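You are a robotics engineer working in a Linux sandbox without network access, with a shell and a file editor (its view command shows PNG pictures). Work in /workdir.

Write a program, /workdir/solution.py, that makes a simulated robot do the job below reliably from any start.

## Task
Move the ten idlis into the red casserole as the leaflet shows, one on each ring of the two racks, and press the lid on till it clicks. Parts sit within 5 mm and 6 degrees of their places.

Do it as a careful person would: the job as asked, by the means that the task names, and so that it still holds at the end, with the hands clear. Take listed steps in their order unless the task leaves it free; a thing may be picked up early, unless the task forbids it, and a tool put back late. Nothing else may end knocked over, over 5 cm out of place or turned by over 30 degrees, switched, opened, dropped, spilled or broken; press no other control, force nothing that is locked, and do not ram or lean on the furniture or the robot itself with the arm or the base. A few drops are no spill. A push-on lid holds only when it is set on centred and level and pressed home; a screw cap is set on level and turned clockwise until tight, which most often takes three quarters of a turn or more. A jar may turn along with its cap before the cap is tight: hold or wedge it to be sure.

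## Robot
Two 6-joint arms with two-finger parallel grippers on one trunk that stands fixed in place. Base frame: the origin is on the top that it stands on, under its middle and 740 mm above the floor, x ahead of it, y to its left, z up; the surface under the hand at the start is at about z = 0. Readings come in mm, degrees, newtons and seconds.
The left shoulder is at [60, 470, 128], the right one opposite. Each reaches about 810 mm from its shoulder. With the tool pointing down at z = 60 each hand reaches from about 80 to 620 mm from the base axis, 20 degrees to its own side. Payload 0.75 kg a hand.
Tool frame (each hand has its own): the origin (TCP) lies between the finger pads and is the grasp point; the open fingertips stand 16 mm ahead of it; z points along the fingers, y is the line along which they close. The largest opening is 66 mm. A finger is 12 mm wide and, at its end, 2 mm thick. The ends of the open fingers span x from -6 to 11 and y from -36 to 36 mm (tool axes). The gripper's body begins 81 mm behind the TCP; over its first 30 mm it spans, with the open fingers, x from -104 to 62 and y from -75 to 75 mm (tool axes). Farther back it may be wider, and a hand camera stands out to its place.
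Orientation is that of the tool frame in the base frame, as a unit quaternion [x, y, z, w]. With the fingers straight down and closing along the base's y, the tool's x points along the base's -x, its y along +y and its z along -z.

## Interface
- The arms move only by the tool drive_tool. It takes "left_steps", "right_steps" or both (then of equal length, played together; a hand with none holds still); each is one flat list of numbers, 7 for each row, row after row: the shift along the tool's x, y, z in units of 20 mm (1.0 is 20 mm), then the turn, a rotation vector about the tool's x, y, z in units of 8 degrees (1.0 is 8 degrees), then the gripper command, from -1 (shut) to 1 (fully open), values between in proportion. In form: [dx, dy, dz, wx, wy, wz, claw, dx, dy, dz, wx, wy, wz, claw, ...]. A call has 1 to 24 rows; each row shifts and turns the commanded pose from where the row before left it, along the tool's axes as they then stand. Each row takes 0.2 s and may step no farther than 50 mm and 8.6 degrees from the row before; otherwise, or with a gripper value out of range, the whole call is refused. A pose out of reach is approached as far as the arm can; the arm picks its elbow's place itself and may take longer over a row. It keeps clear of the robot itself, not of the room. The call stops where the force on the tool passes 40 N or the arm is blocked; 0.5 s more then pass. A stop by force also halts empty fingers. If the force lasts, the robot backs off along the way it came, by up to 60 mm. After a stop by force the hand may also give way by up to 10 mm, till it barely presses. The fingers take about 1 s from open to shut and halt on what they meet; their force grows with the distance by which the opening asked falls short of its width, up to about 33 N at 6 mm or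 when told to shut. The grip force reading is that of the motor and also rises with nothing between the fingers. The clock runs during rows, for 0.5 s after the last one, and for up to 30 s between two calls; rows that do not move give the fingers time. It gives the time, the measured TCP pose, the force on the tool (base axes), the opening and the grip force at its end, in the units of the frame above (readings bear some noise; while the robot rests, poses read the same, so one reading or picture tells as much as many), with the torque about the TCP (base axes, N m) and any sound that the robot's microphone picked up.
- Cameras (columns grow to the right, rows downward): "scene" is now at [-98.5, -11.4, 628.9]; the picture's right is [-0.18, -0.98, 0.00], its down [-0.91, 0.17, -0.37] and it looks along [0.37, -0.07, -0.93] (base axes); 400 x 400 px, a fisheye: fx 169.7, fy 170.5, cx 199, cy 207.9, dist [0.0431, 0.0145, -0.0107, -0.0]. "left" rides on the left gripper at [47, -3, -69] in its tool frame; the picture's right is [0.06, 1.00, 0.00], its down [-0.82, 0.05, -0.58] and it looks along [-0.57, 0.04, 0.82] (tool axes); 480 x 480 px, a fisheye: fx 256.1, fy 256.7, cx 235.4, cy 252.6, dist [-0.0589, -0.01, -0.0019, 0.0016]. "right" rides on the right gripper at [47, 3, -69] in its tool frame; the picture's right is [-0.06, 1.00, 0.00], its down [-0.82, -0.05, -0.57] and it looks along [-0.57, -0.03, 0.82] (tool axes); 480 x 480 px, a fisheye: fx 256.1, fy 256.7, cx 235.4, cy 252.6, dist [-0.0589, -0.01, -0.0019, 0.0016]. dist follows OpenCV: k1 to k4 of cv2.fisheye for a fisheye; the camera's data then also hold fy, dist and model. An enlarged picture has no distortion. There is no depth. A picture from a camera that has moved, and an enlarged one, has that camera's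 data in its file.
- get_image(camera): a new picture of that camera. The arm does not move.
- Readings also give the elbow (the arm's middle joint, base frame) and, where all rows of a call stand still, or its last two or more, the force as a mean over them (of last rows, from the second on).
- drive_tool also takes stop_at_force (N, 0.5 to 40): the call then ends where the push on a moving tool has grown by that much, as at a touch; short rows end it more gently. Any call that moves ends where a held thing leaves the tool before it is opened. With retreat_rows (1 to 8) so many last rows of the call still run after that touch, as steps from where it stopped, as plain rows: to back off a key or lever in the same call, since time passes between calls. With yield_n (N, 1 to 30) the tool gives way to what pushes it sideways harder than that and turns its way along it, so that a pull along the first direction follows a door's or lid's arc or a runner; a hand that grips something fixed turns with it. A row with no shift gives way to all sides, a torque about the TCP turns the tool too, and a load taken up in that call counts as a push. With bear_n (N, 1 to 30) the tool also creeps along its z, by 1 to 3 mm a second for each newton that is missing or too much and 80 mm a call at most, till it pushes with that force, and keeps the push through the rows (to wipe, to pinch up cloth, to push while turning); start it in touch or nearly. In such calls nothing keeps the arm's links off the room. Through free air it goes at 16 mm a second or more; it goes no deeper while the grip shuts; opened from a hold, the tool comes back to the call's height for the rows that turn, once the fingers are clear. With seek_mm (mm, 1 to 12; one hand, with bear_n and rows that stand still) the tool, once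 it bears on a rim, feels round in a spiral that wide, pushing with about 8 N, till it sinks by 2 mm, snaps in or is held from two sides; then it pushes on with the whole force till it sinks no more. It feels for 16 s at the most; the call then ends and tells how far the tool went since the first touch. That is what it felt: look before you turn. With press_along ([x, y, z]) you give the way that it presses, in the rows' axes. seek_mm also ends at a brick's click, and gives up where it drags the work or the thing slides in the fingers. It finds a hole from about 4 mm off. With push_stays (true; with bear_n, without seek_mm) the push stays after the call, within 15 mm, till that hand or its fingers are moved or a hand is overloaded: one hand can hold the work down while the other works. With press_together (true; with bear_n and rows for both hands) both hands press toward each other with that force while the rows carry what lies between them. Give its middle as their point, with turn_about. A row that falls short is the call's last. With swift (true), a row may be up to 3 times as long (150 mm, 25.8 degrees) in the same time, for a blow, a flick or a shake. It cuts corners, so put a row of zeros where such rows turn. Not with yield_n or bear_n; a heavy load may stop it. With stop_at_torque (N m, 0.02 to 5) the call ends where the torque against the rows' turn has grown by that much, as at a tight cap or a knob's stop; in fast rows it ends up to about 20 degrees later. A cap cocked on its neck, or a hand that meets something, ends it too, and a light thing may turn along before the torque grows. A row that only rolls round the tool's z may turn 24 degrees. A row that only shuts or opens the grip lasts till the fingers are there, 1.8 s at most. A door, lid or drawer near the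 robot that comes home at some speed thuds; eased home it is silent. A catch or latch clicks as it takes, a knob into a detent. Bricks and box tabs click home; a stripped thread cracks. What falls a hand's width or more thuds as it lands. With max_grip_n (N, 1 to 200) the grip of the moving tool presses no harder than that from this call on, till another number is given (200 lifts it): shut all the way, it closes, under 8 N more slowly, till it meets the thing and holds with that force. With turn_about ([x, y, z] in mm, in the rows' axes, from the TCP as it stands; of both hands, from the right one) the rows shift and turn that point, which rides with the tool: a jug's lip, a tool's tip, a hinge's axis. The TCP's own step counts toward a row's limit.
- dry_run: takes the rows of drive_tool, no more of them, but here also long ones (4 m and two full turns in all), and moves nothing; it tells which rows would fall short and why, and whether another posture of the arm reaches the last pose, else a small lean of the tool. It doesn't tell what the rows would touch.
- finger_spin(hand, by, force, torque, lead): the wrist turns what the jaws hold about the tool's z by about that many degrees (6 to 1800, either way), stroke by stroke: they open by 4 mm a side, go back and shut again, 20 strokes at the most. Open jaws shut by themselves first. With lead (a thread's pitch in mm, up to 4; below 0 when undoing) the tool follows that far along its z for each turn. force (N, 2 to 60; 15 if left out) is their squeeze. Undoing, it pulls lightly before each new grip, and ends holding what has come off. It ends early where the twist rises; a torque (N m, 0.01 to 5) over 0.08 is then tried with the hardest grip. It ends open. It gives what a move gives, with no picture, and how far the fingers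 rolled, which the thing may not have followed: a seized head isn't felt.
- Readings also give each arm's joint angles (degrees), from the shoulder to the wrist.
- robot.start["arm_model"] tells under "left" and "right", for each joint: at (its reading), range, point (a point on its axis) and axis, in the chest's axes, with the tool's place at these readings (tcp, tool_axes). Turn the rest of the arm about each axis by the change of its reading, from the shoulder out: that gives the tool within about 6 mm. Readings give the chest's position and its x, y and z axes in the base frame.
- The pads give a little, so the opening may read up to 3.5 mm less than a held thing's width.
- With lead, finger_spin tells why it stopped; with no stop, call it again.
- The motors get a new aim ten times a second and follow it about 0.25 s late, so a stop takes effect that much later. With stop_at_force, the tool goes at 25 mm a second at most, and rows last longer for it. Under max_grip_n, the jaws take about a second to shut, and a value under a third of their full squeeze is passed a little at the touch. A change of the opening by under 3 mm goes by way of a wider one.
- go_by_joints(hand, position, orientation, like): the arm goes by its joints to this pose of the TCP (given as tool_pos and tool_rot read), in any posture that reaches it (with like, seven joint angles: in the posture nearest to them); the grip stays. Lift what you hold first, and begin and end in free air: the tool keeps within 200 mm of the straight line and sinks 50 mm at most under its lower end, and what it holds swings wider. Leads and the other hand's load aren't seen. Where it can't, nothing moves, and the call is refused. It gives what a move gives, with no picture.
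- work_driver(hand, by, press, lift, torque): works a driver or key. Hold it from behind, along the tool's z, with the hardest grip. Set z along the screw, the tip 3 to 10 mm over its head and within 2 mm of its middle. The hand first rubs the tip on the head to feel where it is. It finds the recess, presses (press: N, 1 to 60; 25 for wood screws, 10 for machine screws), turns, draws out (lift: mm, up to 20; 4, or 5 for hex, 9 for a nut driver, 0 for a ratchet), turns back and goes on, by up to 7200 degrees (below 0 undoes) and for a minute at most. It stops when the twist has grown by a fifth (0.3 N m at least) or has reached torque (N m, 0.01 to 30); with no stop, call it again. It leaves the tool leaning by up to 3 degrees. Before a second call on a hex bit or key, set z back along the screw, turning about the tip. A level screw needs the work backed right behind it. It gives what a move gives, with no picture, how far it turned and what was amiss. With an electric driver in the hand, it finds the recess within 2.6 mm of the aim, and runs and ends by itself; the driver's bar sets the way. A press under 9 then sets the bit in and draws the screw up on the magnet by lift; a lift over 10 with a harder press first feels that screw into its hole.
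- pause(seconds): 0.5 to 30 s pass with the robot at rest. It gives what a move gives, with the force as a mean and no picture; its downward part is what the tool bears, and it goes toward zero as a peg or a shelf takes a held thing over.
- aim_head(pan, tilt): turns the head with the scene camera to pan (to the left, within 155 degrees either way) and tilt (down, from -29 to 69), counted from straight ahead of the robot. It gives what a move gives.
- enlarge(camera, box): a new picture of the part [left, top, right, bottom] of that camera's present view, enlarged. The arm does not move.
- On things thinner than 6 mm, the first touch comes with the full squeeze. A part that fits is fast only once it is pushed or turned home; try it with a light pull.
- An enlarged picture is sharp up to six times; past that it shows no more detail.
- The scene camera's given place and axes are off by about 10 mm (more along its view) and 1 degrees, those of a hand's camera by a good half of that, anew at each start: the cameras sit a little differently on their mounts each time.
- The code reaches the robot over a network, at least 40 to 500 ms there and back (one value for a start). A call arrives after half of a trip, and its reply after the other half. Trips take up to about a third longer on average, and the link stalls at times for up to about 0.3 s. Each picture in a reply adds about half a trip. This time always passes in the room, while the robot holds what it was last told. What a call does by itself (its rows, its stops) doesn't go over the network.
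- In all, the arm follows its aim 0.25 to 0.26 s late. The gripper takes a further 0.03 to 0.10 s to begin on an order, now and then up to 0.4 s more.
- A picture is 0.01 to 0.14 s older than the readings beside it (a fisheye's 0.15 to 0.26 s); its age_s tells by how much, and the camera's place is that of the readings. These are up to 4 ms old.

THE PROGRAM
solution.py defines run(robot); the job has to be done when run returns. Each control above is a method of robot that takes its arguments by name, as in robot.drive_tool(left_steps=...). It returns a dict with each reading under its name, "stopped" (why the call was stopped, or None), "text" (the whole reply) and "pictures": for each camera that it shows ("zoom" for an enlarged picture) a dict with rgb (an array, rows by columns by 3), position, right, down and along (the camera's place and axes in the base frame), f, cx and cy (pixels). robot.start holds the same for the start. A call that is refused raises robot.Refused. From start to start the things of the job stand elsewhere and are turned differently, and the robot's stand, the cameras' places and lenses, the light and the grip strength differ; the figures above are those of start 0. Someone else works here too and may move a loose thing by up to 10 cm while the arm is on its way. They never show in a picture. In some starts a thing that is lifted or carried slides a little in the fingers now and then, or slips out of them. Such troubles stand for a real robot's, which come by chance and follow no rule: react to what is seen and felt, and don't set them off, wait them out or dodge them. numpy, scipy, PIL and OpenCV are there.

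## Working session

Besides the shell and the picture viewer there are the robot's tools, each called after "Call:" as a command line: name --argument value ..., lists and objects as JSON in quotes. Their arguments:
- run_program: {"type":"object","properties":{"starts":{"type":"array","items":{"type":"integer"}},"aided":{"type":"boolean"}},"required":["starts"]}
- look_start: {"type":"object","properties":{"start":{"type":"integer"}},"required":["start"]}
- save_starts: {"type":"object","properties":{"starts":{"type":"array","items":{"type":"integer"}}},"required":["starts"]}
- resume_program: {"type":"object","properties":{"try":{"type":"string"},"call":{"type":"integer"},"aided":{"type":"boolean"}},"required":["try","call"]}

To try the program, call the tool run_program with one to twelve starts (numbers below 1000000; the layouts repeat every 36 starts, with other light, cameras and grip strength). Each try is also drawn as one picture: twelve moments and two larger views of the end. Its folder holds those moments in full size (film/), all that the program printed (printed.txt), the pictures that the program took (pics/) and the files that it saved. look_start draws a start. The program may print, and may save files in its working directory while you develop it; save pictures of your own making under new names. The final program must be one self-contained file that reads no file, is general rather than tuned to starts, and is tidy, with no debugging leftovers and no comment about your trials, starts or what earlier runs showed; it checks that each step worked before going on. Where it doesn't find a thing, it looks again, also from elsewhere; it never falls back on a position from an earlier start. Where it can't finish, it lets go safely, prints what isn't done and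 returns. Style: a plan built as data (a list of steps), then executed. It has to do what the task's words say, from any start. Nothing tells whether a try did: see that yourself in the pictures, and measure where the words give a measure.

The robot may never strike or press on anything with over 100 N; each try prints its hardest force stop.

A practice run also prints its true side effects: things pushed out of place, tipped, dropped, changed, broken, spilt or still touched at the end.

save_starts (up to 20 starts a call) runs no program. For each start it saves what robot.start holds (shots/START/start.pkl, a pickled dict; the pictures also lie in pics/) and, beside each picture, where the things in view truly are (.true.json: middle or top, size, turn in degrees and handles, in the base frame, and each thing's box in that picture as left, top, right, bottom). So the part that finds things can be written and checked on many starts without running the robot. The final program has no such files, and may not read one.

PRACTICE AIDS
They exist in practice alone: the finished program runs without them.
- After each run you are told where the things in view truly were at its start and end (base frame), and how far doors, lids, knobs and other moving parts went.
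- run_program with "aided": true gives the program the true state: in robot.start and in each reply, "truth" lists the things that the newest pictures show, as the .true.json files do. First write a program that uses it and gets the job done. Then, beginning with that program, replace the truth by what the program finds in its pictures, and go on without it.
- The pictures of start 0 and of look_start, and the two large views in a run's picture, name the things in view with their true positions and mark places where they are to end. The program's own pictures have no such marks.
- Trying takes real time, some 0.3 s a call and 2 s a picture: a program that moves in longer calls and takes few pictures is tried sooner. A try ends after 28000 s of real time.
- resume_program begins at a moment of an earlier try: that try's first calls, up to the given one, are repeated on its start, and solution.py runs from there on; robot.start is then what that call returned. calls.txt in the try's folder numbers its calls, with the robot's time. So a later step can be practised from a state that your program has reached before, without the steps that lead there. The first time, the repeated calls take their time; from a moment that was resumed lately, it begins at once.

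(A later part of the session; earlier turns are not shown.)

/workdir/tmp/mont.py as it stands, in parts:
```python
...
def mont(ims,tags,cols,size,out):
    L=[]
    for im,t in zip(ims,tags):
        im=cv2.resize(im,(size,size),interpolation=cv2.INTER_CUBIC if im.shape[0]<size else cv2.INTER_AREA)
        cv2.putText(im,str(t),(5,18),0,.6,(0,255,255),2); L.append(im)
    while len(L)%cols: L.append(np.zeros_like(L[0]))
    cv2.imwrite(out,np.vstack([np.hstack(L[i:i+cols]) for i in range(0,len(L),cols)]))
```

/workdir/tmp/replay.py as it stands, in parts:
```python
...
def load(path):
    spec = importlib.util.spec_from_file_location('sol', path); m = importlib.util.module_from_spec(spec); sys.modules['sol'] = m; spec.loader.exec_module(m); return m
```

Call:
run_program --starts '[4,37,39,41,43,44,45,46,47,49,59,67]' --aided true

```text
start 4: the program ran to its end; ended at 1022 s after 558 calls; force stops 0; side effects: none; picture: runs/020_start4/film.png
truly, at the start (base frame, mm): red casserole middle [327.0, -87.0, 45.0], turned -88.0 degrees; small rack middle [314.0, -337.0, 16.0], turned -1.0 degrees; small idli middle [496.0, -32.0, 12.0], turned -174.0 degrees; small idli middle [334.0, 212.0, 17.0], turned -23.0 degrees; small idli middle [166.0, 179.0, 12.0], turned -98.0 degrees; small idli middle [297.0, 318.0, 12.0], turned 96.0 degrees; small idli middle [334.0, 97.0, 17.0], turned 178.0 degrees; large rack middle [622.0, -540.0, 16.0], turned -90.0 degrees; small idli middle [674.0, 393.0, 12.0], turned -82.0 degrees; small idli middle [550.0, 134.0, 12.0], turned -57.0 degrees; small idli middle [406.0, 423.0, 12.0], turned -69.0 degrees; small idli middle [456.0, 249.0, 17.0], turned 86.0 degrees; small idli middle [615.0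, 237.0, 14.0], turned -140.0 degrees; red lid middle [346.0, -598.0, 27.0], turned -179.0 degrees; muslin-lined steamer plate middle [315.0, 155.0, 17.0], turned -90.0 degrees; leaflet middle [648.0, -149.0, 133.0], turned -89.0 degrees
truly, at the end (base frame, mm): red casserole middle [327.0, -87.0, 45.0], turned -88.0 degrees; small idli middle [392.0, -86.0, 63.0], turned 45.0 degrees; large rack middle [326.0, -87.0, 62.0], turned -17.0 degrees; small idli middle [273.0, -50.0, 63.0], turned -155.0 degrees; small idli middle [274.0, -125.0, 63.0], turned -93.0 degrees; red lid middle [327.0, -87.0, 109.0], turned -101.0 degrees; muslin-lined steamer plate middle [505.0, 285.0, 17.0], turned -90.0 degrees; muslin-lined steamer plate middle [315.0, 155.0, 17.0], turned -90.0 degrees
While trying to lay idli 3 of 5 on the small rack: the idli is not where it was
t=1022 558 calls

start 37: the program ran to its end; ended at 992 s after 499 calls; force stops 0; side effects: none; picture: runs/020_start37/film.png
truly, at the start (base frame, mm): red casserole middle [399.0, -145.0, 45.0], turned -86.0 degrees; small rack middle [291.0, -401.0, 16.0], turned -86.0 degrees; small idli middle [376.0, 105.0, 17.0], turned -90.0 degrees; small idli middle [529.0, 384.0, 12.0], turned -98.0 degrees; small idli middle [144.0, 11.0, 12.0], turned -156.0 degrees; small idli middle [161.0, 219.0, 12.0], turned 171.0 degrees; small idli middle [334.0, 47.0, 17.0], turned 178.0 degrees; large rack middle [551.0, -527.0, 16.0], turned -93.0 degrees; small idli middle [647.0, 302.0, 12.0], turned 106.0 degrees; small idli middle [406.0, 383.0, 12.0], turned 86.0 degrees; small idli middle [281.0, 310.0, 12.0], turned 122.0 degrees; small idli middle [498.0, 47.0, 12.0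], turned 155.0 degrees; small idli middle [699.0, 134.0, 12.0], turned -178.0 degrees; red lid middle [281.0, -677.0, 27.0], turned -103.0 degrees; muslin-lined steamer plate middle [315.0, 105.0, 17.0], turned -90.0 degrees; muslin-lined steamer plate middle [505.0, 235.0, 17.0], turned -90.0 degrees
truly, at the end (base frame, mm): red casserole middle [399.0, -145.0, 45.0], turned -86.0 degrees; large rack middle [400.0, -143.0, 62.0], turned -17.0 degrees; small idli middle [463.0, -141.0, 63.0], turned -92.0 degrees; small idli middle [348.0, -180.0, 63.0], turned 93.0 degrees; small idli middle [349.0, -106.0, 63.0], turned 57.0 degrees; red lid middle [399.0, -145.0, 109.0], turned -18.0 degrees; muslin-lined steamer plate middle [505.0, 235.0, 17.0], turned -90.0 degrees; muslin-lined steamer plate middle [315.0, 105.0, 17.0], turned -90.0 degrees
While trying to lay idli 3 of 5 on the small rack: the idli is not where it was
t=991 499 calls

start 39: the program ran to its end; ended at 856 s after 509 calls; force stops 0; side effects: none; picture: runs/020_start39/film.png
truly, at the start (base frame, mm): red casserole middle [317.0, -154.0, 45.0], turned -88.0 degrees; small rack middle [249.0, -410.0, 16.0], turned -98.0 degrees; small idli middle [427.0, 22.0, 12.0], turned -179.0 degrees; small idli middle [503.0, -105.0, 12.0], turned -55.0 degrees; small idli middle [110.0, 181.0, 12.0], turned -10.0 degrees; small idli middle [143.0, -72.0, 12.0], turned -91.0 degrees; small idli middle [334.0, 47.0, 17.0], turned 178.0 degrees; large rack middle [562.0, -500.0, 16.0], turned -92.0 degrees; small idli middle [621.0, 145.0, 12.0], turned -130.0 degrees; small idli middle [624.0, 338.0, 12.0], turned 137.0 degrees; small idli middle [281.0, 259.0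, 12.0], turned 44.0 degrees; small idli middle [353.0, 379.0, 12.0], turned 43.0 degrees; small idli middle [505.0, 71.0, 12.0], turned 6.0 degrees; red lid middle [316.0, -692.0, 27.0], turned -87.0 degrees; muslin-lined steamer plate middle [315.0, 105.0, 17.0], turned -90.0 degrees; muslin-lined steamer plate middle [505.0, 235.0, 17.0], turned -90.0 degrees
truly, at the end (base frame, mm): red casserole middle [317.0, -154.0, 45.0], turned -88.0 degrees; large rack middle [316.0, -154.0, 62.0], turned -17.0 degrees; small idli middle [264.0, -191.0, 63.0], turned -104.0 degrees; small idli middle [336.0, -213.0, 63.0], turned 11.0 degrees; small idli middle [264.0, -115.0, 63.0], turned -53.0 degrees; red lid middle [317.0, -154.0, 109.0], turned 3.0 degrees; muslin-lined steamer plate middle [505.0, 235.0, 17.0], turned -90.0 degrees; muslin-lined steamer plate middle [315.0, 105.0, 17.0], turned -90.0 degrees
t=856 509 calls

start 41: the program ran to its end; ended at 884 s after 495 calls; force stops 0; side effects: none; picture: runs/020_start41/film.png
truly, at the start (base frame, mm): red casserole middle [365.0, -154.0, 45.0], turned -92.0 degrees; small rack middle [335.0, -406.0, 16.0], turned -89.0 degrees; small idli middle [291.0, 265.0, 12.0], turned -42.0 degrees; small idli middle [334.0, 162.0, 17.0], turned -23.0 degrees; small idli middle [266.0, 141.0, 17.0], turned 44.0 degrees; small idli middle [134.0, 68.0, 12.0], turned 59.0 degrees; small idli middle [334.0, 47.0, 17.0], turned 178.0 degrees; large rack middle [593.0, -534.0, 16.0], turned 74.0 degrees; small idli middle [463.0, 20.0, 12.0], turned -172.0 degrees; small idli middle [660.0, 145.0, 12.0], turned -158.0 degrees; small idli middle [375.0, 361.0, 12.0], turned -178.0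 degrees; small idli middle [697.0, 240.0, 12.0], turned 33.0 degrees; small idli middle [501.0, 107.0, 12.0], turned 83.0 degrees; red lid middle [261.0, -676.0, 27.0], turned -76.0 degrees; muslin-lined steamer plate middle [315.0, 105.0, 17.0], turned -90.0 degrees; muslin-lined steamer plate middle [505.0, 235.0, 17.0], turned -90.0 degrees
truly, at the end (base frame, mm): red casserole middle [366.0, -154.0, 45.0], turned -92.0 degrees; small idli middle [314.0, -120.0, 63.0], turned -119.0 degrees; large rack middle [365.0, -156.0, 62.0], turned 126.0 degrees; small idli middle [429.0, -157.0, 63.0], turned 153.0 degrees; small idli middle [314.0, -195.0, 63.0], turned 143.0 degrees; red lid middle [366.0, -154.0, 109.0], turned 14.0 degrees; muslin-lined steamer plate middle [505.0, 235.0, 17.0], turned -90.0 degrees; muslin-lined steamer plate middle [315.0, 105.0, 17.0], turned -90.0 degrees
t=884 495 calls

start 43: the program ran to its end; ended at 978 s after 494 calls; force stops 0; side effects: none; picture: runs/020_start43/film.png
truly, at the start (base frame, mm): red casserole middle [403.0, -148.0, 45.0], turned -174.0 degrees; small rack middle [305.0, -416.0, 16.0], turned 9.0 degrees; small idli middle [274.0, 268.0, 12.0], turned -79.0 degrees; small idli middle [334.0, 162.0, 17.0], turned -23.0 degrees; small idli middle [81.0, 60.0, 12.0], turned 90.0 degrees; small idli middle [266.0, 69.0, 17.0], turned 111.0 degrees; small idli middle [157.0, -35.0, 12.0], turned 115.0 degrees; large rack middle [608.0, -525.0, 16.0], turned 91.0 degrees; small idli middle [361.0, 281.0, 12.0], turned 81.0 degrees; small idli middle [683.0, 309.0, 12.0], turned -63.0 degrees; small idli middle [502.0, 62.0, 12.0], turned -18.0 degrees; small idli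 middle [456.0, 199.0, 17.0], turned 86.0 degrees; small idli middle [644.0, 140.0, 12.0], turned 31.0 degrees; red lid middle [275.0, -678.0, 27.0], turned -85.0 degrees; muslin-lined steamer plate middle [315.0, 105.0, 17.0], turned -90.0 degrees; muslin-lined steamer plate middle [505.0, 235.0, 17.0], turned -90.0 degrees
truly, at the end (base frame, mm): red casserole middle [403.0, -148.0, 45.0], turned -174.0 degrees; large rack middle [402.0, -148.0, 62.0], turned 126.0 degrees; small idli middle [351.0, -185.0, 63.0], turned 99.0 degrees; small idli middle [466.0, -147.0, 63.0], turned 93.0 degrees; small idli middle [351.0, -111.0, 63.0], turned -90.0 degrees; red lid middle [403.0, -148.0, 109.0], turned 5.0 degrees; muslin-lined steamer plate middle [505.0, 235.0, 17.0], turned -90.0 degrees; muslin-lined steamer plate middle [315.0, 105.0, 17.0], turned -90.0 degrees
t=978 494 calls

start 44: the program ran to its end; ended at 1128 s after 525 calls; force stops 0; side effects: none; picture: runs/020_start44/film.png
truly, at the start (base frame, mm): red casserole middle [399.0, -146.0, 45.0], turned -94.0 degrees; small rack middle [315.0, -405.0, 16.0], turned -90.0 degrees; small idli middle [498.0, 53.0, 12.0], turned -169.0 degrees; small idli middle [161.0, 200.0, 12.0], turned -82.0 degrees; small idli middle [167.0, 26.0, 12.0], turned -108.0 degrees; small idli middle [253.0, 292.0, 12.0], turned -70.0 degrees; small idli middle [334.0, 47.0, 17.0], turned 178.0 degrees; large rack middle [592.0, -545.0, 16.0], turned -162.0 degrees; small idli middle [697.0, 299.0, 12.0], turned 20.0 degrees; small idli middle [524.0, 293.0, 17.0], turned -48.0 degrees; small idli middle [456.0, 271.0, 17.0], turned 19.0 degrees; small idli middle [456.0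, 199.0, 17.0], turned 86.0 degrees; small idli middle [723.0, 196.0, 12.0], turned 107.0 degrees; red lid middle [268.0, -658.0, 27.0], turned -83.0 degrees; muslin-lined steamer plate middle [315.0, 105.0, 17.0], turned -90.0 degrees; muslin-lined steamer plate middle [505.0, 235.0, 17.0], turned -90.0 degrees
truly, at the end (base frame, mm): red casserole middle [399.0, -146.0, 45.0], turned -94.0 degrees; large rack middle [399.0, -147.0, 62.0], turned -90.0 degrees; small idli middle [463.0, -145.0, 63.0], turned -161.0 degrees; small idli middle [348.0, -185.0, 63.0], turned 18.0 degrees; small idli middle [347.0, -111.0, 63.0], turned 74.0 degrees; red lid middle [399.0, -146.0, 109.0], turned -1.0 degrees; muslin-lined steamer plate middle [504.0, 236.0, 17.0], turned -91.0 degrees; muslin-lined steamer plate middle [316.0, 105.0, 17.0], turned -90.0 degrees
While trying to lay idli 1 of 5 on the small rack: the right arm was held up (stopped in row 15 (right hand): the held thing left the tool; the commanded pose is now the measured one)
t=1128 525 calls

start 45: the program ran to its end; ended at 832 s after 492 calls; force stops 0; side effects: none; picture: runs/020_start45/film.png
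truly, at the start (base frame, mm): red casserole middle [239.0, -97.0, 45.0], turned 90.0 degrees; small rack middle [307.0, -343.0, 16.0], turned -85.0 degrees; small idli middle [414.0, 3.0, 12.0], turned -163.0 degrees; small idli middle [260.0, 357.0, 12.0], turned 179.0 degrees; small idli middle [157.0, 92.0, 12.0], turned 109.0 degrees; small idli middle [183.0, 257.0, 12.0], turned -28.0 degrees; small idli middle [506.0, -101.0, 12.0], turned -170.0 degrees; large rack middle [602.0, -521.0, 16.0], turned -9.0 degrees; small idli middle [657.0, 371.0, 12.0], turned -6.0 degrees; small idli middle [451.0, 469.0, 12.0], turned 25.0 degrees; small idli middle [372.0, 360.0, 12.0], turned 138.0 degrees; small idli middle [503.0, -7.0, 12.0], turned -33.0 degrees; small idli middle [623.0, 191.0, 12.0], turned -59.0 degrees; red lid middle [238.0, -628.0, 27.0], turned 0.0 degrees; muslin-lined steamer plate middle [505.0, 285.0, 17.0], turned -90.0 degrees; muslin-lined steamer plate middle [315.0, 155.0, 17.0], turned -90.0 degrees
truly, at the end (base frame, mm): red casserole middle [239.0, -97.0, 45.0], turned 90.0 degrees; small idli middle [188.0, -63.0, 63.0], turned -170.0 degrees; large rack middle [239.0, -99.0, 62.0], turned 53.0 degrees; small idli middle [258.0, -156.0, 63.0], turned -61.0 degrees; red lid middle [239.0, -97.0, 109.0], turned 109.0 degrees; muslin-lined steamer plate middle [505.0, 285.0, 17.0], turned -90.0 degrees; muslin-lined steamer plate middle [315.0, 155.0, 17.0], turned -90.0 degrees
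t=832 492 calls

start 46: the program ran to its end; ended at 1119 s after 533 calls; force stops 0; side effects: none; picture: runs/020_start46/film.png
truly, at the start (base frame, mm): red casserole middle [343.0, -113.0, 45.0], turned -89.0 degrees; small rack middle [251.0, -363.0, 16.0], turned -95.0 degrees; small idli middle [269.0, 332.0, 12.0], turned -135.0 degrees; small idli middle [113.0, 94.0, 12.0], turned 4.0 degrees; small idli middle [71.0, 233.0, 12.0], turned -118.0 degrees; small idli middle [78.0, -93.0, 12.0], turned 62.0 degrees; small idli middle [430.0, 76.0, 12.0], turned 105.0 degrees; large rack middle [539.0, -426.0, 16.0], turned -85.0 degrees; small idli middle [391.0, 500.0, 12.0], turned -9.0 degrees; small idli middle [474.0, 342.0, 17.0], turned -48.0 degrees; small idli middle [406.0, 320.0, 17.0], turned 19.0 degrees; small idli middle [672.0, 209.0, 12.0], turned 97.0 degrees; small idli middle [474.0, 227.0, 17.0], turned 153.0 degrees; red lid middle [276.0, -621.0, 27.0], turned -90.0 degrees; leaflet middle [596.0, -61.0, 133.0], turned -89.0 degrees; muslin-lined steamer plate middle [265.0, 155.0, 17.0], turned -90.0 degrees
truly, at the end (base frame, mm): red casserole middle [343.0, -113.0, 45.0], turned -89.0 degrees; large rack middle [343.0, -111.0, 62.0], turned -18.0 degrees; small idli middle [409.0, -110.0, 63.0], turned 136.0 degrees; small idli middle [291.0, -148.0, 63.0], turned 19.0 degrees; small idli middle [291.0, -73.0, 63.0], turned 91.0 degrees; red lid middle [343.0, -113.0, 109.0], turned -5.0 degrees; muslin-lined steamer plate middle [455.0, 285.0, 17.0], turned -90.0 degrees; muslin-lined steamer plate middle [265.0, 155.0, 17.0], turned -90.0 degrees
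While trying to lay idli 4 of 5 on the small rack: the idli is not where it was
While trying to lay idli 2 of 5 on the large rack: the left arm was held up (stopped in row 4 (left hand): the held thing left the tool; the commanded pose is now the measured one)
t=1118 533 calls

start 47: the program ran to its end; ended at 905 s after 513 calls; force stops 0; side effects: none; picture: runs/020_start47/film.png
truly, at the start (base frame, mm): red casserole middle [350.0, -150.0, 45.0], turned -90.0 degrees; small rack middle [238.0, -397.0, 16.0], turned -91.0 degrees; small idli middle [154.0, -122.0, 12.0], turned 88.0 degrees; small idli middle [241.0, 271.0, 12.0], turned -85.0 degrees; small idli middle [137.0, 174.0, 12.0], turned -53.0 degrees; small idli middle [476.0, 81.0, 12.0], turned -159.0 degrees; small idli middle [525.0, -234.0, 12.0], turned 62.0 degrees; large rack middle [633.0, -516.0, 16.0], turned -4.0 degrees; small idli middle [343.0, 289.0, 12.0], turned -161.0 degrees; small idli middle [618.0, 381.0, 12.0], turned 152.0 degrees; small idli middle [402.0, 400.0, 12.0], turned -112.0 degrees; small idli middle [642.0, 203.0, 12.0], turned -103.0 degrees; small idli middle [527.0, -27.0, 12.0], turned 88.0 degrees; red lid middle [312.0, -665.0, 27.0], turned -96.0 degrees; muslin-lined steamer plate middle [315.0, 105.0, 17.0], turned -90.0 degrees; muslin-lined steamer plate middle [505.0, 235.0, 17.0], turned -90.0 degrees
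truly, at the end (base frame, mm): red casserole middle [350.0, -150.0, 45.0], turned -90.0 degrees; large rack middle [348.0, -150.0, 62.0], turned 53.0 degrees; small idli middle [297.0, -110.0, 63.0], turned 122.0 degrees; small idli middle [367.0, -212.0, 63.0], turned -142.0 degrees; small idli middle [296.0, -187.0, 63.0], turned -136.0 degrees; red lid middle [350.0, -150.0, 109.0], turned -13.0 degrees; muslin-lined steamer plate middle [505.0, 235.0, 17.0], turned -90.0 degrees; muslin-lined steamer plate middle [315.0, 105.0, 17.0], turned -90.0 degrees
t=905 513 calls

start 49: the program ran to its end; ended at 1415 s after 663 calls; force stops 1, the hardest at 45 N; side effects: none; picture: runs/020_start49/film.png
truly, at the start (base frame, mm): red casserole middle [350.0, -50.0, 45.0], turned -90.0 degrees; small rack middle [172.0, -291.0, 16.0], turned 2.0 degrees; small idli middle [376.0, 205.0, 17.0], turned -90.0 degrees; small idli middle [454.0, 166.0, 12.0], turned -103.0 degrees; small idli middle [182.0, 367.0, 12.0], turned 163.0 degrees; small idli middle [97.0, 298.0, 12.0], turned 17.0 degrees; small idli middle [135.0, 61.0, 12.0], turned -99.0 degrees; large rack middle [634.0, -413.0, 16.0], turned 84.0 degrees; small idli middle [493.0, 526.0, 12.0], turned -11.0 degrees; small idli middle [607.0, 223.0, 12.0], turned -3.0 degrees; small idli middle [456.0, 370.0, 17.0], turned 19.0 degrees; small idli middle [456.0, 299.0, 17.0], turned 86.0 degrees; small idli middle [712.0, 244.0, 12.0], turned -10.0 degrees; red lid middle [323.0, -578.0, 27.0], turned -89.0 degrees; muslin-lined steamer plate middle [315.0, 205.0, 17.0], turned -90.0 degrees; leaflet middle [616.0, -61.0, 133.0], turned -94.0 degrees
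truly, at the end (base frame, mm): red casserole middle [350.0, -52.0, 45.0], turned -90.0 degrees; small idli middle [182.0, 367.0, 12.0], turned 163.0 degrees; small idli middle [97.0, 298.0, 12.0], turned 17.0 degrees; large rack middle [349.0, -52.0, 62.0], turned 126.0 degrees; small idli middle [370.0, 10.0, 63.0], turned 140.0 degrees; small idli middle [298.0, -15.0, 63.0], turned -56.0 degrees; small idli middle [298.0, -89.0, 63.0], turned 8.0 degrees; red lid middle [323.0, -578.0, 27.0], turned -89.0 degrees; muslin-lined steamer plate middle [315.0, 205.0, 17.0], turned -90.0 degrees; muslin-lined steamer plate middle [505.0, 335.0, 17.0], turned -90.0 degrees
5 on the small rack: the idli is not where it was
While trying to lay idli 3 of 5 on the small rack: the left hand does not get down to its place
While trying to lay idli 4 of 5 on the small rack: the left hand does not get down to its place
While trying to set the large rack on the casserole's ledge: the right arm was held up (stopped in row 2 (right hand): the force on the tool passed its limit at 45 N (the readings are from after the stop); the commanded pose is now the measured one)
While trying to lay idli 4 of 5 on the large rack: the left hand does not come to rest at its place
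While trying to lay idli 4 of 5 on the large rack: the left hand does not come to rest at its place
While trying to lay idli 4 of 5 on the large rack: the left hand does not come to rest at its place
While trying to lay idli 4 of 5 on the large rack: the left hand does not come to rest at its place
While trying to lay idli 4 of 5 on the large rack: the left hand does not come to rest at its place
While trying to lay idli 4 of 5 on the large rack: row 5 steps farther than a row can; nothing moved
While trying to lay idli 4 of 5 on the large rack: row 5 steps farther than a row can; nothing moved
While trying to lay idli 4 of 5 on the large rack: row 5 steps farther than a row can; nothing moved
While trying to lay idli 4 of 5 on the large rack: row 5 steps farther than a row can; nothing moved
While trying to lay idli 4 of 5 on the large rack: row 5 steps farther than a row can; nothing moved
While trying to lay idli 4 of 5 on the large rack: row 5 steps farther than a row can; nothing moved
While trying to lay idli 4 of 5 on the large rack: row 5 steps farther than a row can; nothing moved
While trying to lay idli 4 of 5 on the large rack: row 5 steps farther than a row can; nothing moved
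While trying to lay idli 4 of 5 on the large rack: row 5 steps farther than a row can; nothing moved
While trying to lay idli 4 of 5 on the large rack: row 5 steps farther than a row can; nothing moved
While trying to lay idli 4 of 5 on the large rack: row 5 steps farther than a row can; nothing moved
While clearing the hands: row 5 steps farther than a row can; nothing moved
While clearing the hands: row 5 steps farther than a row can; nothing moved
While clearing the hands: row 5 steps farther than a row can; nothing moved
Not done: lay idli 4 of 5 on the large rack
Not done: lay idli 5 of 5 on the large rack
Not done: set the lid on
Not done: press the lid till it clicks
t=1414 649 calls

start 59: the program ran to its end; ended at 922 s after 533 calls; force stops 0; side effects: none; picture: runs/020_start59/film.png
truly, at the start (base frame, mm): red casserole middle [379.0, -38.0, 45.0], turned -93.0 degrees; small rack middle [328.0, -314.0, 16.0], turned -88.0 degrees; small idli middle [375.0, 205.0, 17.0], turned -90.0 degrees; small idli middle [196.0, 334.0, 12.0], turned -82.0 degrees; small idli middle [88.0, 131.0, 12.0], turned 24.0 degrees; small idli middle [266.0, 169.0, 17.0], turned 111.0 degrees; small idli middle [98.0, -3.0, 12.0], turned 156.0 degrees; large rack middle [598.0, -385.0, 16.0], turned -106.0 degrees; small idli middle [658.0, 300.0, 12.0], turned 106.0 degrees; small idli middle [295.0, 380.0, 12.0], turned -177.0 degrees; small idli middle [343.0, 476.0, 12.0], turned 93.0 degrees; small idli middle [482.0, 154.0, 12.0], turned -90.0 degrees; small idli middle [387.0, 350.0, 14.0], turned -173.0 degrees; red lid middle [273.0, -588.0, 27.0], turned -84.0 degrees; muslin-lined steamer plate middle [505.0, 335.0, 17.0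], turned -90.0 degrees; muslin-lined steamer plate middle [315.0, 205.0, 17.0], turned -90.0 degrees
truly, at the end (base frame, mm): red casserole middle [379.0, -38.0, 45.0], turned -93.0 degrees; large rack middle [379.0, -36.0, 62.0], turned -90.0 degrees; small idli middle [441.0, -36.0, 63.0], turned -102.0 degrees; small idli middle [327.0, -73.0, 63.0], turned 171.0 degrees; small idli middle [327.0, 0.0, 63.0], turned -170.0 degrees; red lid middle [379.0, -38.0, 109.0], turned -1.0 degrees; muslin-lined steamer plate middle [505.0, 335.0, 17.0], turned -90.0 degrees; muslin-lined steamer plate middle [315.0, 205.0, 17.0], turned -90.0 degrees
While trying to press the lid till it clicks: the right arm was held up (it fell short)
t=922 533 calls

start 67: the program ran to its end; ended at 952 s after 548 calls; force stops 0; side effects: none; picture: runs/020_start67/film.png
truly, at the start (base frame, mm): red casserole middle [368.0, -40.0, 45.0], turned -85.0 degrees; small rack middle [221.0, -311.0, 16.0], turned -81.0 degrees; small idli middle [90.0, 180.0, 12.0], turned 71.0 degrees; small idli middle [347.0, 351.0, 12.0], turned 92.0 degrees; small idli middle [329.0, 148.0, 17.0], turned 46.0 degrees; small idli middle [155.0, 49.0, 12.0], turned -160.0 degrees; small idli middle [458.0, 147.0, 12.0], turned -89.0 degrees; large rack middle [608.0, -438.0, 16.0], turned -142.0 degrees; small idli middle [729.0, 351.0, 12.0], turned -36.0 degrees; small idli middle [663.0, 253.0, 12.0], turned -31.0 degrees; small idli middle [531.0, 138.0, 12.0], turned -86.0 degrees; small idli middle [491.0, 512.0, 12.0], turned -175.0 degrees; small idli middle [561.0, 330.0, 18.0], turned 92.0 degrees; red lid middle [304.0, -585.0, 27.0], turned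 89.0 degrees; muslin-lined steamer plate middle [505.0, 335.0, 17.0], turned -90.0 degrees; muslin-lined steamer plate middle [315.0, 205.0, 17.0], turned -90.0 degrees
truly, at the end (base frame, mm): red casserole middle [368.0, -40.0, 45.0], turned -85.0 degrees; small idli middle [317.0, -4.0, 63.0], turned 33.0 degrees; large rack middle [367.0, -41.0, 62.0], turned -91.0 degrees; small idli middle [431.0, -43.0, 63.0], turned 127.0 degrees; small idli middle [314.0, -79.0, 63.0], turned 79.0 degrees; red lid middle [368.0, -40.0, 109.0], turned 167.0 degrees; muslin-lined steamer plate middle [505.0, 335.0, 17.0], turned -90.0 degrees; muslin-lined steamer plate middle [315.0, 205.0, 17.0], turned -90.0 degrees
While trying to set the small rack on the casserole's floor: the small rack is not where it was
t=952 548 calls
```

```bash
cd /workdir && python tmp/ev.py 020; cp tmp/lib.py tmp/lib020.py; f=runs/020_start49/log.txt; grep -n "calib \|TROUBLE" $f | cut -c1-150 | head -12; for k in 2 3; do n=$(grep -n "TROUBLE" $f | sed -n ${k}p | cut -d: -f1); echo; sed -n "$((n-9)),$((n))p" $f | cut -c1-150; done;  n=$(grep -n "TROUBLE" $f | sed -n 4p | cut -d: -f1); echo; sed -n "$((n-12)),$((n+8))p" $f | cut -c1-150;  n=$(grep -n "TROUBLE" $f | sed -n 5p | cut -d: -f1); echo; sed -n "$((n-14)),$((n+9))p" $f | cut -c1-150
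```

```text
020_start37 [0.4 0.7 1.  1.3 2. ] 2.2 [0.5 0.7 0.9 1.1 1.9] 2.2 lid [ 0.  0. 64.] snap troubles 1
020_start39 [1.  1.4 1.5 2.2 2.6] 0.0 [0.8 1.5 1.8 1.9 2.9] 1.0 lid [ 0.  0. 64.] snap troubles 0
020_start4 [0.5 1.4 2.  2.1 3. ] 2.2 [0.7 0.9 1.6 1.7 3. ] 1.0 lid [ 0.  0. 64.] snap troubles 1
020_start41 [1.  1.2 1.4 2.  2.9] 1.0 [0.5 1.  1.4 1.5 2. ] 2.2 lid [ 0.  0. 64.] snap troubles 0
020_start43 [0.  0.5 0.5 1.  2.2] 1.0 [0.  0.  0.5 1.2 1.4] 1.0 lid [ 0.  0. 64.] snap troubles 0
020_start44 [0.9 0.9 2.4 2.8 3. ] 3.2 [0.5 1.  1.5 2.2 2.5] 1.0 lid [ 0.  0. 64.] snap troubles 1
020_start45 [1.  1.  1.5 2.2 3. ] 2.8 [1.  1.5 1.8 2.  3.3] 2.0 lid [ 0.  0. 64.] snap troubles 0
020_start46 [0.5 1.  1.2 1.4 2. ] 1.0 [1.  1.4 1.9 1.9 3.2] 2.0 lid [ 0.  0. 64.] snap troubles 2
020_start47 [0.3 0.5 0.8 1.  2.2] 2.0 [0.9 0.9 1.5 1.8 2.2] 2.0 lid [ 0.  0. 64.] snap troubles 0
020_start49 [1.  1.  1.2 2.  2.2] 1.4 [0.  0.  2.6] 1.0 lid [ -27. -526.  -18.] NO SNAP troubles 20
020_start59 [0.1 0.7 1.8 1.9 2. ] 2.2 [1.  1.  1.2 1.5 2.2] 2.0 lid [ 0.  0. 64.] snap troubles 1
020_start67 [0.7 0.9 1.  1.  1.7] 1.0 [0.6 1.  1.4 1.6 2.3] 1.4 lid [ 0.  0. 64.] snap troubles 1
7: 36 calib left 14 9 0.37 0.88 [-0.5  0.1  0.1  3.  -0.3  1.7  0.5  0.2  0.1]
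8: 36 calib right 14 7 0.19 0.30 [-0.6 -0.3  0.2  3.2 -2.5 -5.4 -0.2  0.6 -0.1]
39: 80 TROUBLE the idli is not where it was
127:182 TROUBLE the left hand does not get down to its place
189:252 TROUBLE the left hand does not get down to its place
298:371 TROUBLE the right arm was held up (stopped in row 2 (right hand): the force on the tool passed its limit at 45 N (the readings are from after 
599:559 TROUBLE the left hand does not come to rest at its place
625:576 TROUBLE the left hand does not come to rest at its place
650:593 TROUBLE the left hand does not come to rest at its place
677:611 TROUBLE the left hand does not come to rest at its place
716:635 TROUBLE the left hand does not come to rest at its place
718:636 TROUBLE row 5 steps farther than a row can; nothing moved

173 LAID 0.73 off [ 5.5  3.6 -1.2] off [ 5.1  4.1 -1.8]
173 STEP lay idli 3 of 5 on the small rack t=378
177    saw idli 1.00 0.94 [ 98.8 299.6  -0.3] off [ 1.9  1.8 -0.1]
177    saw idli 0.92 0.94 [183.1 369.   -0.7] off [ 0.7  2.  -0.2]
178    settle left 46.69 [ 0.4 -0.9  0.4]
179    follow idli 1.00 0.93 [ 0.1  0.3 -0.6 -0.4  0.1 -0. ]
180    settle left 27.69 [-0.7 -0.6  2.4]
181    settle left 27.69 [-0.7 -0.4  1.8]
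182    final left 20.69 [-0.3 -0.3  8.1]
182 TROUBLE the left hand does not get down to its place

244    settle left 49.23 [-3.2  2.  -0.4]
245    settle left 49.23 [-1.  -1.   1.1]
246    follow idli 1.00 0.90 [ 0.1  0.2 -0.3 -0.6  0.1  0. ]
247    settle left 30.23 [-1.1  1.   6. ]
248    settle left 30.23 [-4.   1.   2.5]
249    settle left 30.23 [-3.3  1.6  0.8]
250    settle left 30.23 [-2.6  0.1 -0.4]
251    settle left 30.23 [0.5 0.5 1.6]
252    final left 23.23 [-0.8  1.5  5.3]
252 TROUBLE the left hand does not get down to its place

359    follow large rack 26 [3] [-4.2  2.1  2.6  0.7 -5.4  0.2]
359 hold 14.60 [8.7 2.4 2.5] off [1.9 8.9 4.2]
362    glance 0.60 0.40
364    follow large rack 27 [3] [-0.1 -1.3  0.4  1.9  0.6  0.9]
364 hold 14.60 [9.9 1.  2.1] off [-0.4  0.3  2.8]
365    settle right 117.88 [-0.7 -0.2 -1.2]
366    settle right 95.88 [-1.1 -0.4  1. ]
367    settle right 75.88 [-0.9 -0.2 11.8]
368    settle right 75.88 [-0.9  0.2 11. ]
369    settle right 75.88 [-0.7  0.3 10.7]
370    settle right 75.88 [-0.6  0.5 10.6]
371 ODD drive_tool stopped in row 2 (right hand): the force on the tool passed its limit at 45 N (the readings are from after the stop); the commanded
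371 TROUBLE the right arm was held up (stopped in row 2 (right hand): the force on the tool passed its limit at 45 N (the readings are from after the 
372 ODD pause None [('stops so far', '1, the hardest at 45 N')]
373 ODD drive_tool None [('stops so far', '1, the hardest at 45 N')]
374 ODD go_by_joints None [('stops so far', '1, the hardest at 45 N')]
378 survey {'small rack': 1, 'idli': 10, 'casserole': 1, 'lid': 1, 'steamer plate': 2} 5 0
379 ODD drive_tool None [('stops so far', '1, the hardest at 45 N')]
380 ODD drive_tool None [('stops so far', '1, the hardest at 45 N')]
381 ODD drive_tool None [('stops so far', '1, the hardest at 45 N')]
381    settle right 33.17 [ 0.5 -2.3 -1.7]

552 ODD drive_tool None [('stops so far', '1, the hardest at 45 N')]
553    saw idli 1.00 0.86 [ 98.1 299.8  -0.2] off [ 1.   1.8 -0.1]
554 ODD drive_tool None [('left hand out of reach, approached as far as the arm can', "row 4 (row 4: the arm would meet the robot's body; short by 5.0
554    settle left 46.71 [-0.9  0.4  8.3]
555 ODD drive_tool None [('left hand out of reach, approached as far as the arm can', "row 1 (row 1: the arm would meet the robot's body; short by 3.0
555    settle left 46.71 [-0.6  0.7  7.9]
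556 ODD drive_tool None [('stops so far', '1, the hardest at 45 N')]
556    settle left 46.71 [-0.5  0.9  7.8]
557 ODD drive_tool None [('stops so far', '1, the hardest at 45 N')]
557    settle left 46.71 [-0.4  1.2  7.7]
558 ODD drive_tool None [('stops so far', '1, the hardest at 45 N')]
558    settle left 46.71 [-0.4  1.4  7.6]
559 ODD drive_tool None [('stops so far', '1, the hardest at 45 N')]
559    settle left 46.71 [-0.4  1.5  7.5]
559 TROUBLE the left hand does not come to rest at its place
560 ODD pause None [('stops so far', '1, the hardest at 45 N')]
561 ODD drive_tool None [('stops so far', '1, the hardest at 45 N')]
565 survey {'small rack': 1, 'idli': 10, 'large rack': 1, 'casserole': 1, 'lid': 1, 'steamer plate': 2} 2 0
566 ODD drive_tool None [('stops so far', '1, the hardest at 45 N')]
567    saw casserole 0.88 0.98 [354.3 -48.   -0.8] off [ 4.   3.9 -0.2]
567    ring 68 [3, 4] [-0.4 -0.2 -0.2 -0.  -0.1 -0.1] off [ 5.2  4.2 -2. ]
567    found [2.4 0.9 1.1]
567 tier large rack [3, 4] 3 [0.3 0.4 2.2]
567 STEP lay idli 4 of 5 on the large rack t=1222
```

```bash
cd /workdir && python - <<'EOF'
import pickle,sys,cv2,numpy as np
sys.path.insert(0,'tmp'); from mont import mont
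_,c=pickle.load(open(f'runs/020_start49/calls.pkl','rb'))
for n in (177,178,180,181,182,244,247,252,552,554,555,556,559,574,576,635,636,637):
    if n>len(c): continue
    name,k,r=c[n-1]; odd=[(x,r[x]) for x in r if 'reach' in x]
    print(n,name,r['left_tool_pos'],r['left_joint angles'],r['left_contact_force'],r['left_elbow'],str(odd)[:260])
for n in range(352,372):
    name,k,r=c[n-1]
    print(n,name,r.get('right_tool_pos'),r.get('right_contact_force'),r.get('right_grip_width'),[(t['name'],t['centre'],t['tilt']) for t in (r.get('truth') or []) if 'large' in t['name']] if r.get('pictures') else '')
ims=[];lab=[]
for n in (355,359,364,553):
    while not c[n-1][2].get('pictures'): n-=1
    p=list(c[n-1][2]['pictures'].values())[0]; ims.append(np.ascontiguousarray(np.uint8(p['rgb'])[...,::-1])); lab.append(f'{n}')
mont(ims,lab,4,400,'tmp/a.png')
EOF
f=runs/020_start49/log.txt; awk '$1>=345 && $1<=359' $f | cut -c1-150;  awk '$1>=626 && $1<=637' $f | grep -v "stops so far" | cut -c1-250
```

```text
346    ring 0 [] [ 0.   0.   0.1  0.1  0.  -0. ] off [ 5.7  4.5 -0.7]
346    found [1.9 0.4 1.8]
346 tier small rack [] 3 [0.2 0.7 1.7 0.5 1.9]
346 LAID 1.88 off [ 5.7  4.9 -0.7] off [ 5.7  4.5 -0.7]
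346 STEP set the large rack on the casserole's ledge t=752
348    saw casserole 0.88 1.00 [354.2 -46.1  -1.2] off [ 3.7  3.5 -0.3]
348    ring 9 [] [-7.5 -4.7 -2.5  0.   0.2  0.1] off [-2.1 -0.5 -3.3]
348    pentagon [-0.5 -1.   0. ] 0.07
348    found [1.1 0.9 0.  1.  1.1]
348 tier small rack [] 5 [0.2 0.7 1.7 0.5 1.9]
350    rack 146 [0, 1, 2, 3, 4] [ 642.2 -406.7    1.5] 0.25 off [8.1 6.3 1. ]
351    settle right 54.11 [-1.1  3.2 -3.3]
352    settle right 54.11 [ 0.3 -1.5 -1.6]
353    follow large rack 136 [0, 1, 2, 3, 4] [-0.4  0.3 -0.2  0.   0.  -0. ]
354    settle right 35.11 [-1.2  1.   0.2]
355    settle right 35.11 [-0.1  0.6 -1.1]
356    final right 28.11 [0.6 0.4 1.6]
357 grasp large rack right 14.70 9.92
359    follow large rack 26 [3] [-4.2  2.1  2.6  0.7 -5.4  0.2]
359 hold 14.60 [8.7 2.4 2.5] off [1.9 8.9 4.2]
626    settle left 46.63 [-0.6  3.1  7.2]
627    settle left 46.63 [-1.6  2.2  6.7]
628    settle left 46.63 [0.  2.8 5.4]
629    follow idli 1.00 0.92 [ 0.3  0.6 -0.1 -0.4  0.3  0. ]
630    settle left 27.63 [-2.3  2.  10.8]
631    settle left 27.63 [-2.9  4.1  7.7]
632    settle left 27.63 [-1.6  4.7  7.6]
633    settle left 27.63 [  0.1 -10.8  16.8]
634    settle left 27.63 [-1.2 -0.1  7.4]
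635    settle left 27.63 [-1.2  0.4  6.5]
635 TROUBLE the left hand does not come to rest at its place
636 TROUBLE row 5 steps farther than a row can; nothing moved
637 TROUBLE row 5 steps farther than a row can; nothing movedTraceback (most recent call last):
  File "<stdin>", line 7, in <module>
KeyError: 'left_tool_pos'
```

View /workdir/tmp/a.png

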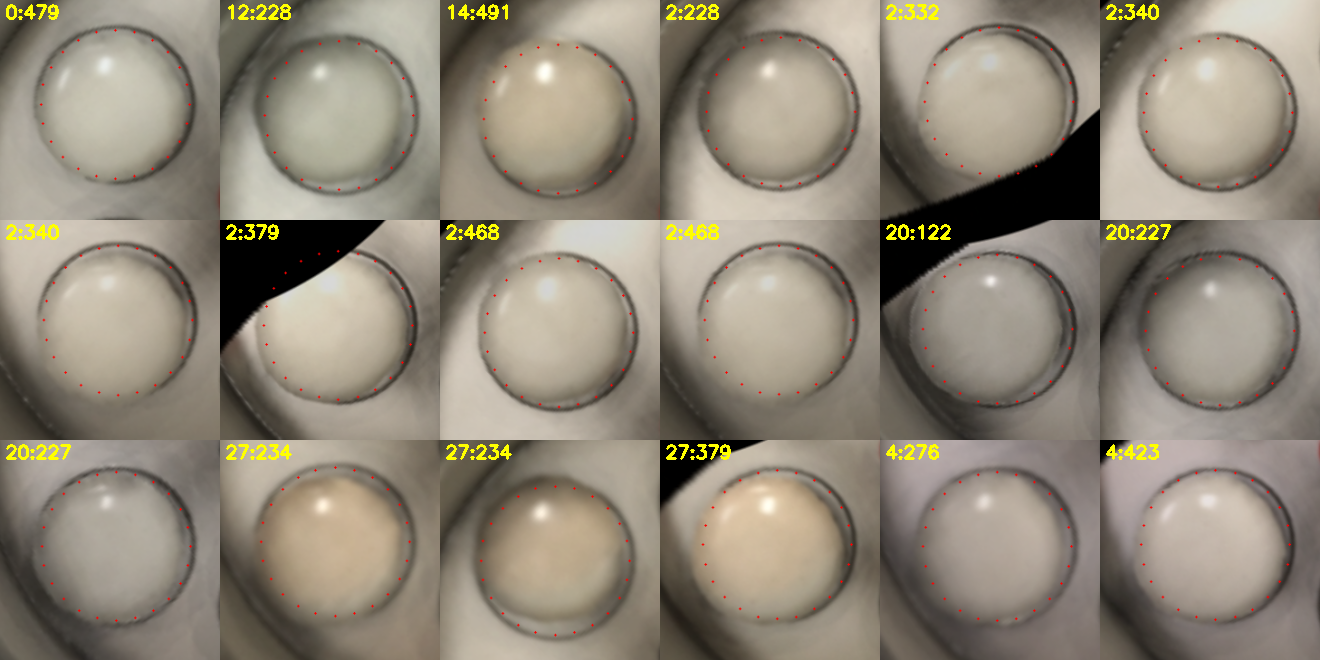

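```bash
cd /workdir && python - <<'EOF'
import pickle,sys,cv2,numpy as np
sys.path.insert(0,'tmp'); from mont import mont
_,c=pickle.load(open(f'runs/020_start49/calls.pkl','rb'))
for n in (176,178,180,181,182,244,247,252,552,554,555,556,559,574,576,633,635,636):
    name,k,r=c[n-1]; odd=[r[x] for x in r if 'reach' in x]
    if 'left_tool_pos' in r: print(n,name[:5],r['left_tool_pos'],r['left_joint angles'],r['left_contact_force'],str(odd)[:230])
for n in range(353,372):
    name,k,r=c[n-1]
    print(n,name[:5],r.get('right_tool_pos',''),r.get('right_contact_force',''),r.get('right_grip_width',''),[(t['centre'],t['tilt']) for t in (r.get('truth') or []) if 'large' in t['name']] if r.get('pictures') else '')
ims=[];lab=[]
for n in (353,359,364,553):
    while not c[n-1][2].get('pictures'): n-=1
    p=list(c[n-1][2]['pictures'].values())[0]; ims.append(np.ascontiguousarray(np.uint8(p['rgb'])[...,::-1])); lab.append(f'{n}')
mont(ims,lab,4,400,'tmp/a.png')
EOF
```

```text
176 drive [96.8, 295.3, 82.8] [75.1, -40.3, 0.0, 153.8, 3.4, 51.4, 0.6] [0.8, -2.5, 1.4] []
178 drive [94.3, 295.5, 48.1] [76.4, -35.0, 0.0, 158.9, 3.4, 41.2, 1.9] [0.2, -0.5, 3.2] []
180 drive [94.0, 296.7, 30.9] [76.9, -31.5, 0.0, 161.1, 2.9, 35.6, 2.2] [-0.1, -0.5, 2.5] []
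181 drive [94.0, 296.9, 30.4] [76.9, -31.4, 0.0, 161.1, 2.9, 35.5, 2.0] [0.0, 0.0, 2.2] []
182 drive [94.4, 297.0, 29.7] [76.9, -31.4, 0.0, 161.2, 2.9, 35.3, 2.0] [0.9, -0.3, 2.8] []
244 drive [178.7, 363.9, 50.9] [30.1, -39.5, 0.0, 160.4, 12.8, 47.0, -33.4] [2.4, -0.4, 0.8] []
247 drive [181.2, 363.8, 38.2] [30.1, -36.7, 0.0, 162.1, 13.4, 42.1, -34.2] [0.4, 0.3, 1.7] []
252 drive [181.8, 364.5, 30.4] [29.9, -34.8, 0.0, 163.1, 14.1, 39.4, -34.7] [0.1, 0.6, 2.6] []
552 drive [93.5, 303.0, 83.8] [92.5, -31.8, 0.0, 148.5, -13.3, 62.5, 94.5] [1.1, -0.4, 2.4] []
554 drive [92.3, 302.2, 53.8] [93.8, -27.1, 0.0, 152.4, -15.4, 54.5, 97.9] [0.5, 0.2, 2.7] ["row 4 (row 4: the arm would meet the robot's body; short by 5.0 mm and 0.0 degrees)"]
555 drive [92.6, 302.5, 53.4] [93.7, -27.1, 0.0, 152.5, -15.4, 54.4, 97.7] [-0.3, 1.1, 2.9] ["row 1 (row 1: the arm would meet the robot's body; short by 3.0 mm and 1.0 degrees)"]
556 drive [92.7, 302.7, 53.3] [93.7, -27.1, 0.0, 152.5, -15.4, 54.4, 97.7] [-1.3, 0.5, 0.8] []
559 drive [92.8, 303.2, 53.0] [93.7, -27.1, 0.0, 152.6, -15.4, 54.4, 97.7] [-0.9, 0.0, 1.6] []
574 drive [174.0, 366.0, 55.0] [47.4, -40.8, 0.0, 159.6, -5.2, 49.3, 32.8] [0.3, -0.2, 1.6] ["row 1 (row 1: the arm would meet the robot's body; short by 4.0 mm and 1.0 degrees)"]
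576 drive [173.8, 366.2, 54.6] [47.5, -40.8, 0.0, 159.6, -5.2, 49.2, 32.8] [0.3, 0.2, 1.6] []
633 drive [94.9, 285.9, 45.5] [76.4, -33.6, 0.0, 159.3, 4.4, 36.9, 1.2] [-0.1, 1.0, -0.4] []
635 drive [93.6, 297.2, 35.0] [76.9, -33.4, 0.0, 161.3, 3.1, 36.3, 1.0] [1.1, 0.5, 1.2] []
636 pause [93.6, 297.5, 34.8] [76.9, -33.4, 0.0, 161.3, 3.1, 36.3, 1.0] [1.3, 0.1, 2.7] []
353 get_i    [([634.0, -413.0, 16.0], 0)]
354 drive [635.2, -410.9, 32.3] [0.3, -0.3, 1.5] 65.4 
355 drive [636.3, -411.4, 31.1] [-7.8, -1.1, 0.7] 65.4 
356 drive [637.0, -411.5, 26.8] [2.2, 0.6, 1.8] 65.4 
357 drive [636.2, -411.7, 23.1] [-1.0, -0.3, 1.6] 14.7 
358 drive [635.4, -411.7, 52.4] [0.4, 0.5, -4.1] 14.6 
359 get_i    [([633.0, -413.0, 45.0], 0)]
360 drive [426.0, -195.5, 199.4] [-4.9, -4.2, -3.3] 14.6 
361 drive [358.3, -49.4, 200.2] [-6.9, -9.2, -5.9] 14.6 
362 enlar    [([351.0, -47.0, 193.0], 6)]
363 drive [362.7, -52.5, 155.1] [7.0, 9.7, 1.0] 14.6 
364 get_i    [([355.0, -49.0, 149.0], 6)]
365 drive [361.3, -50.4, 115.5] [-2.5, -1.2, 1.2] 14.5 
366 drive [360.9, -50.5, 95.8] [-1.2, -0.1, 4.2] 14.6 
367 drive [361.0, -50.3, 86.5] [-4.8, -4.8, 18.4] 14.6 
368 drive [361.0, -49.9, 85.6] [-8.4, -9.2, 24.1] 14.6 
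369 drive [361.2, -49.8, 85.3] [-8.8, -10.2, 31.7] 14.6 
370 drive [361.3, -49.6, 85.2] [-11.8, -12.6, 33.9] 14.6 
371 drive [361.5, -49.3, 85.2] [-1.0, -2.7, 1.4] 14.6 
```

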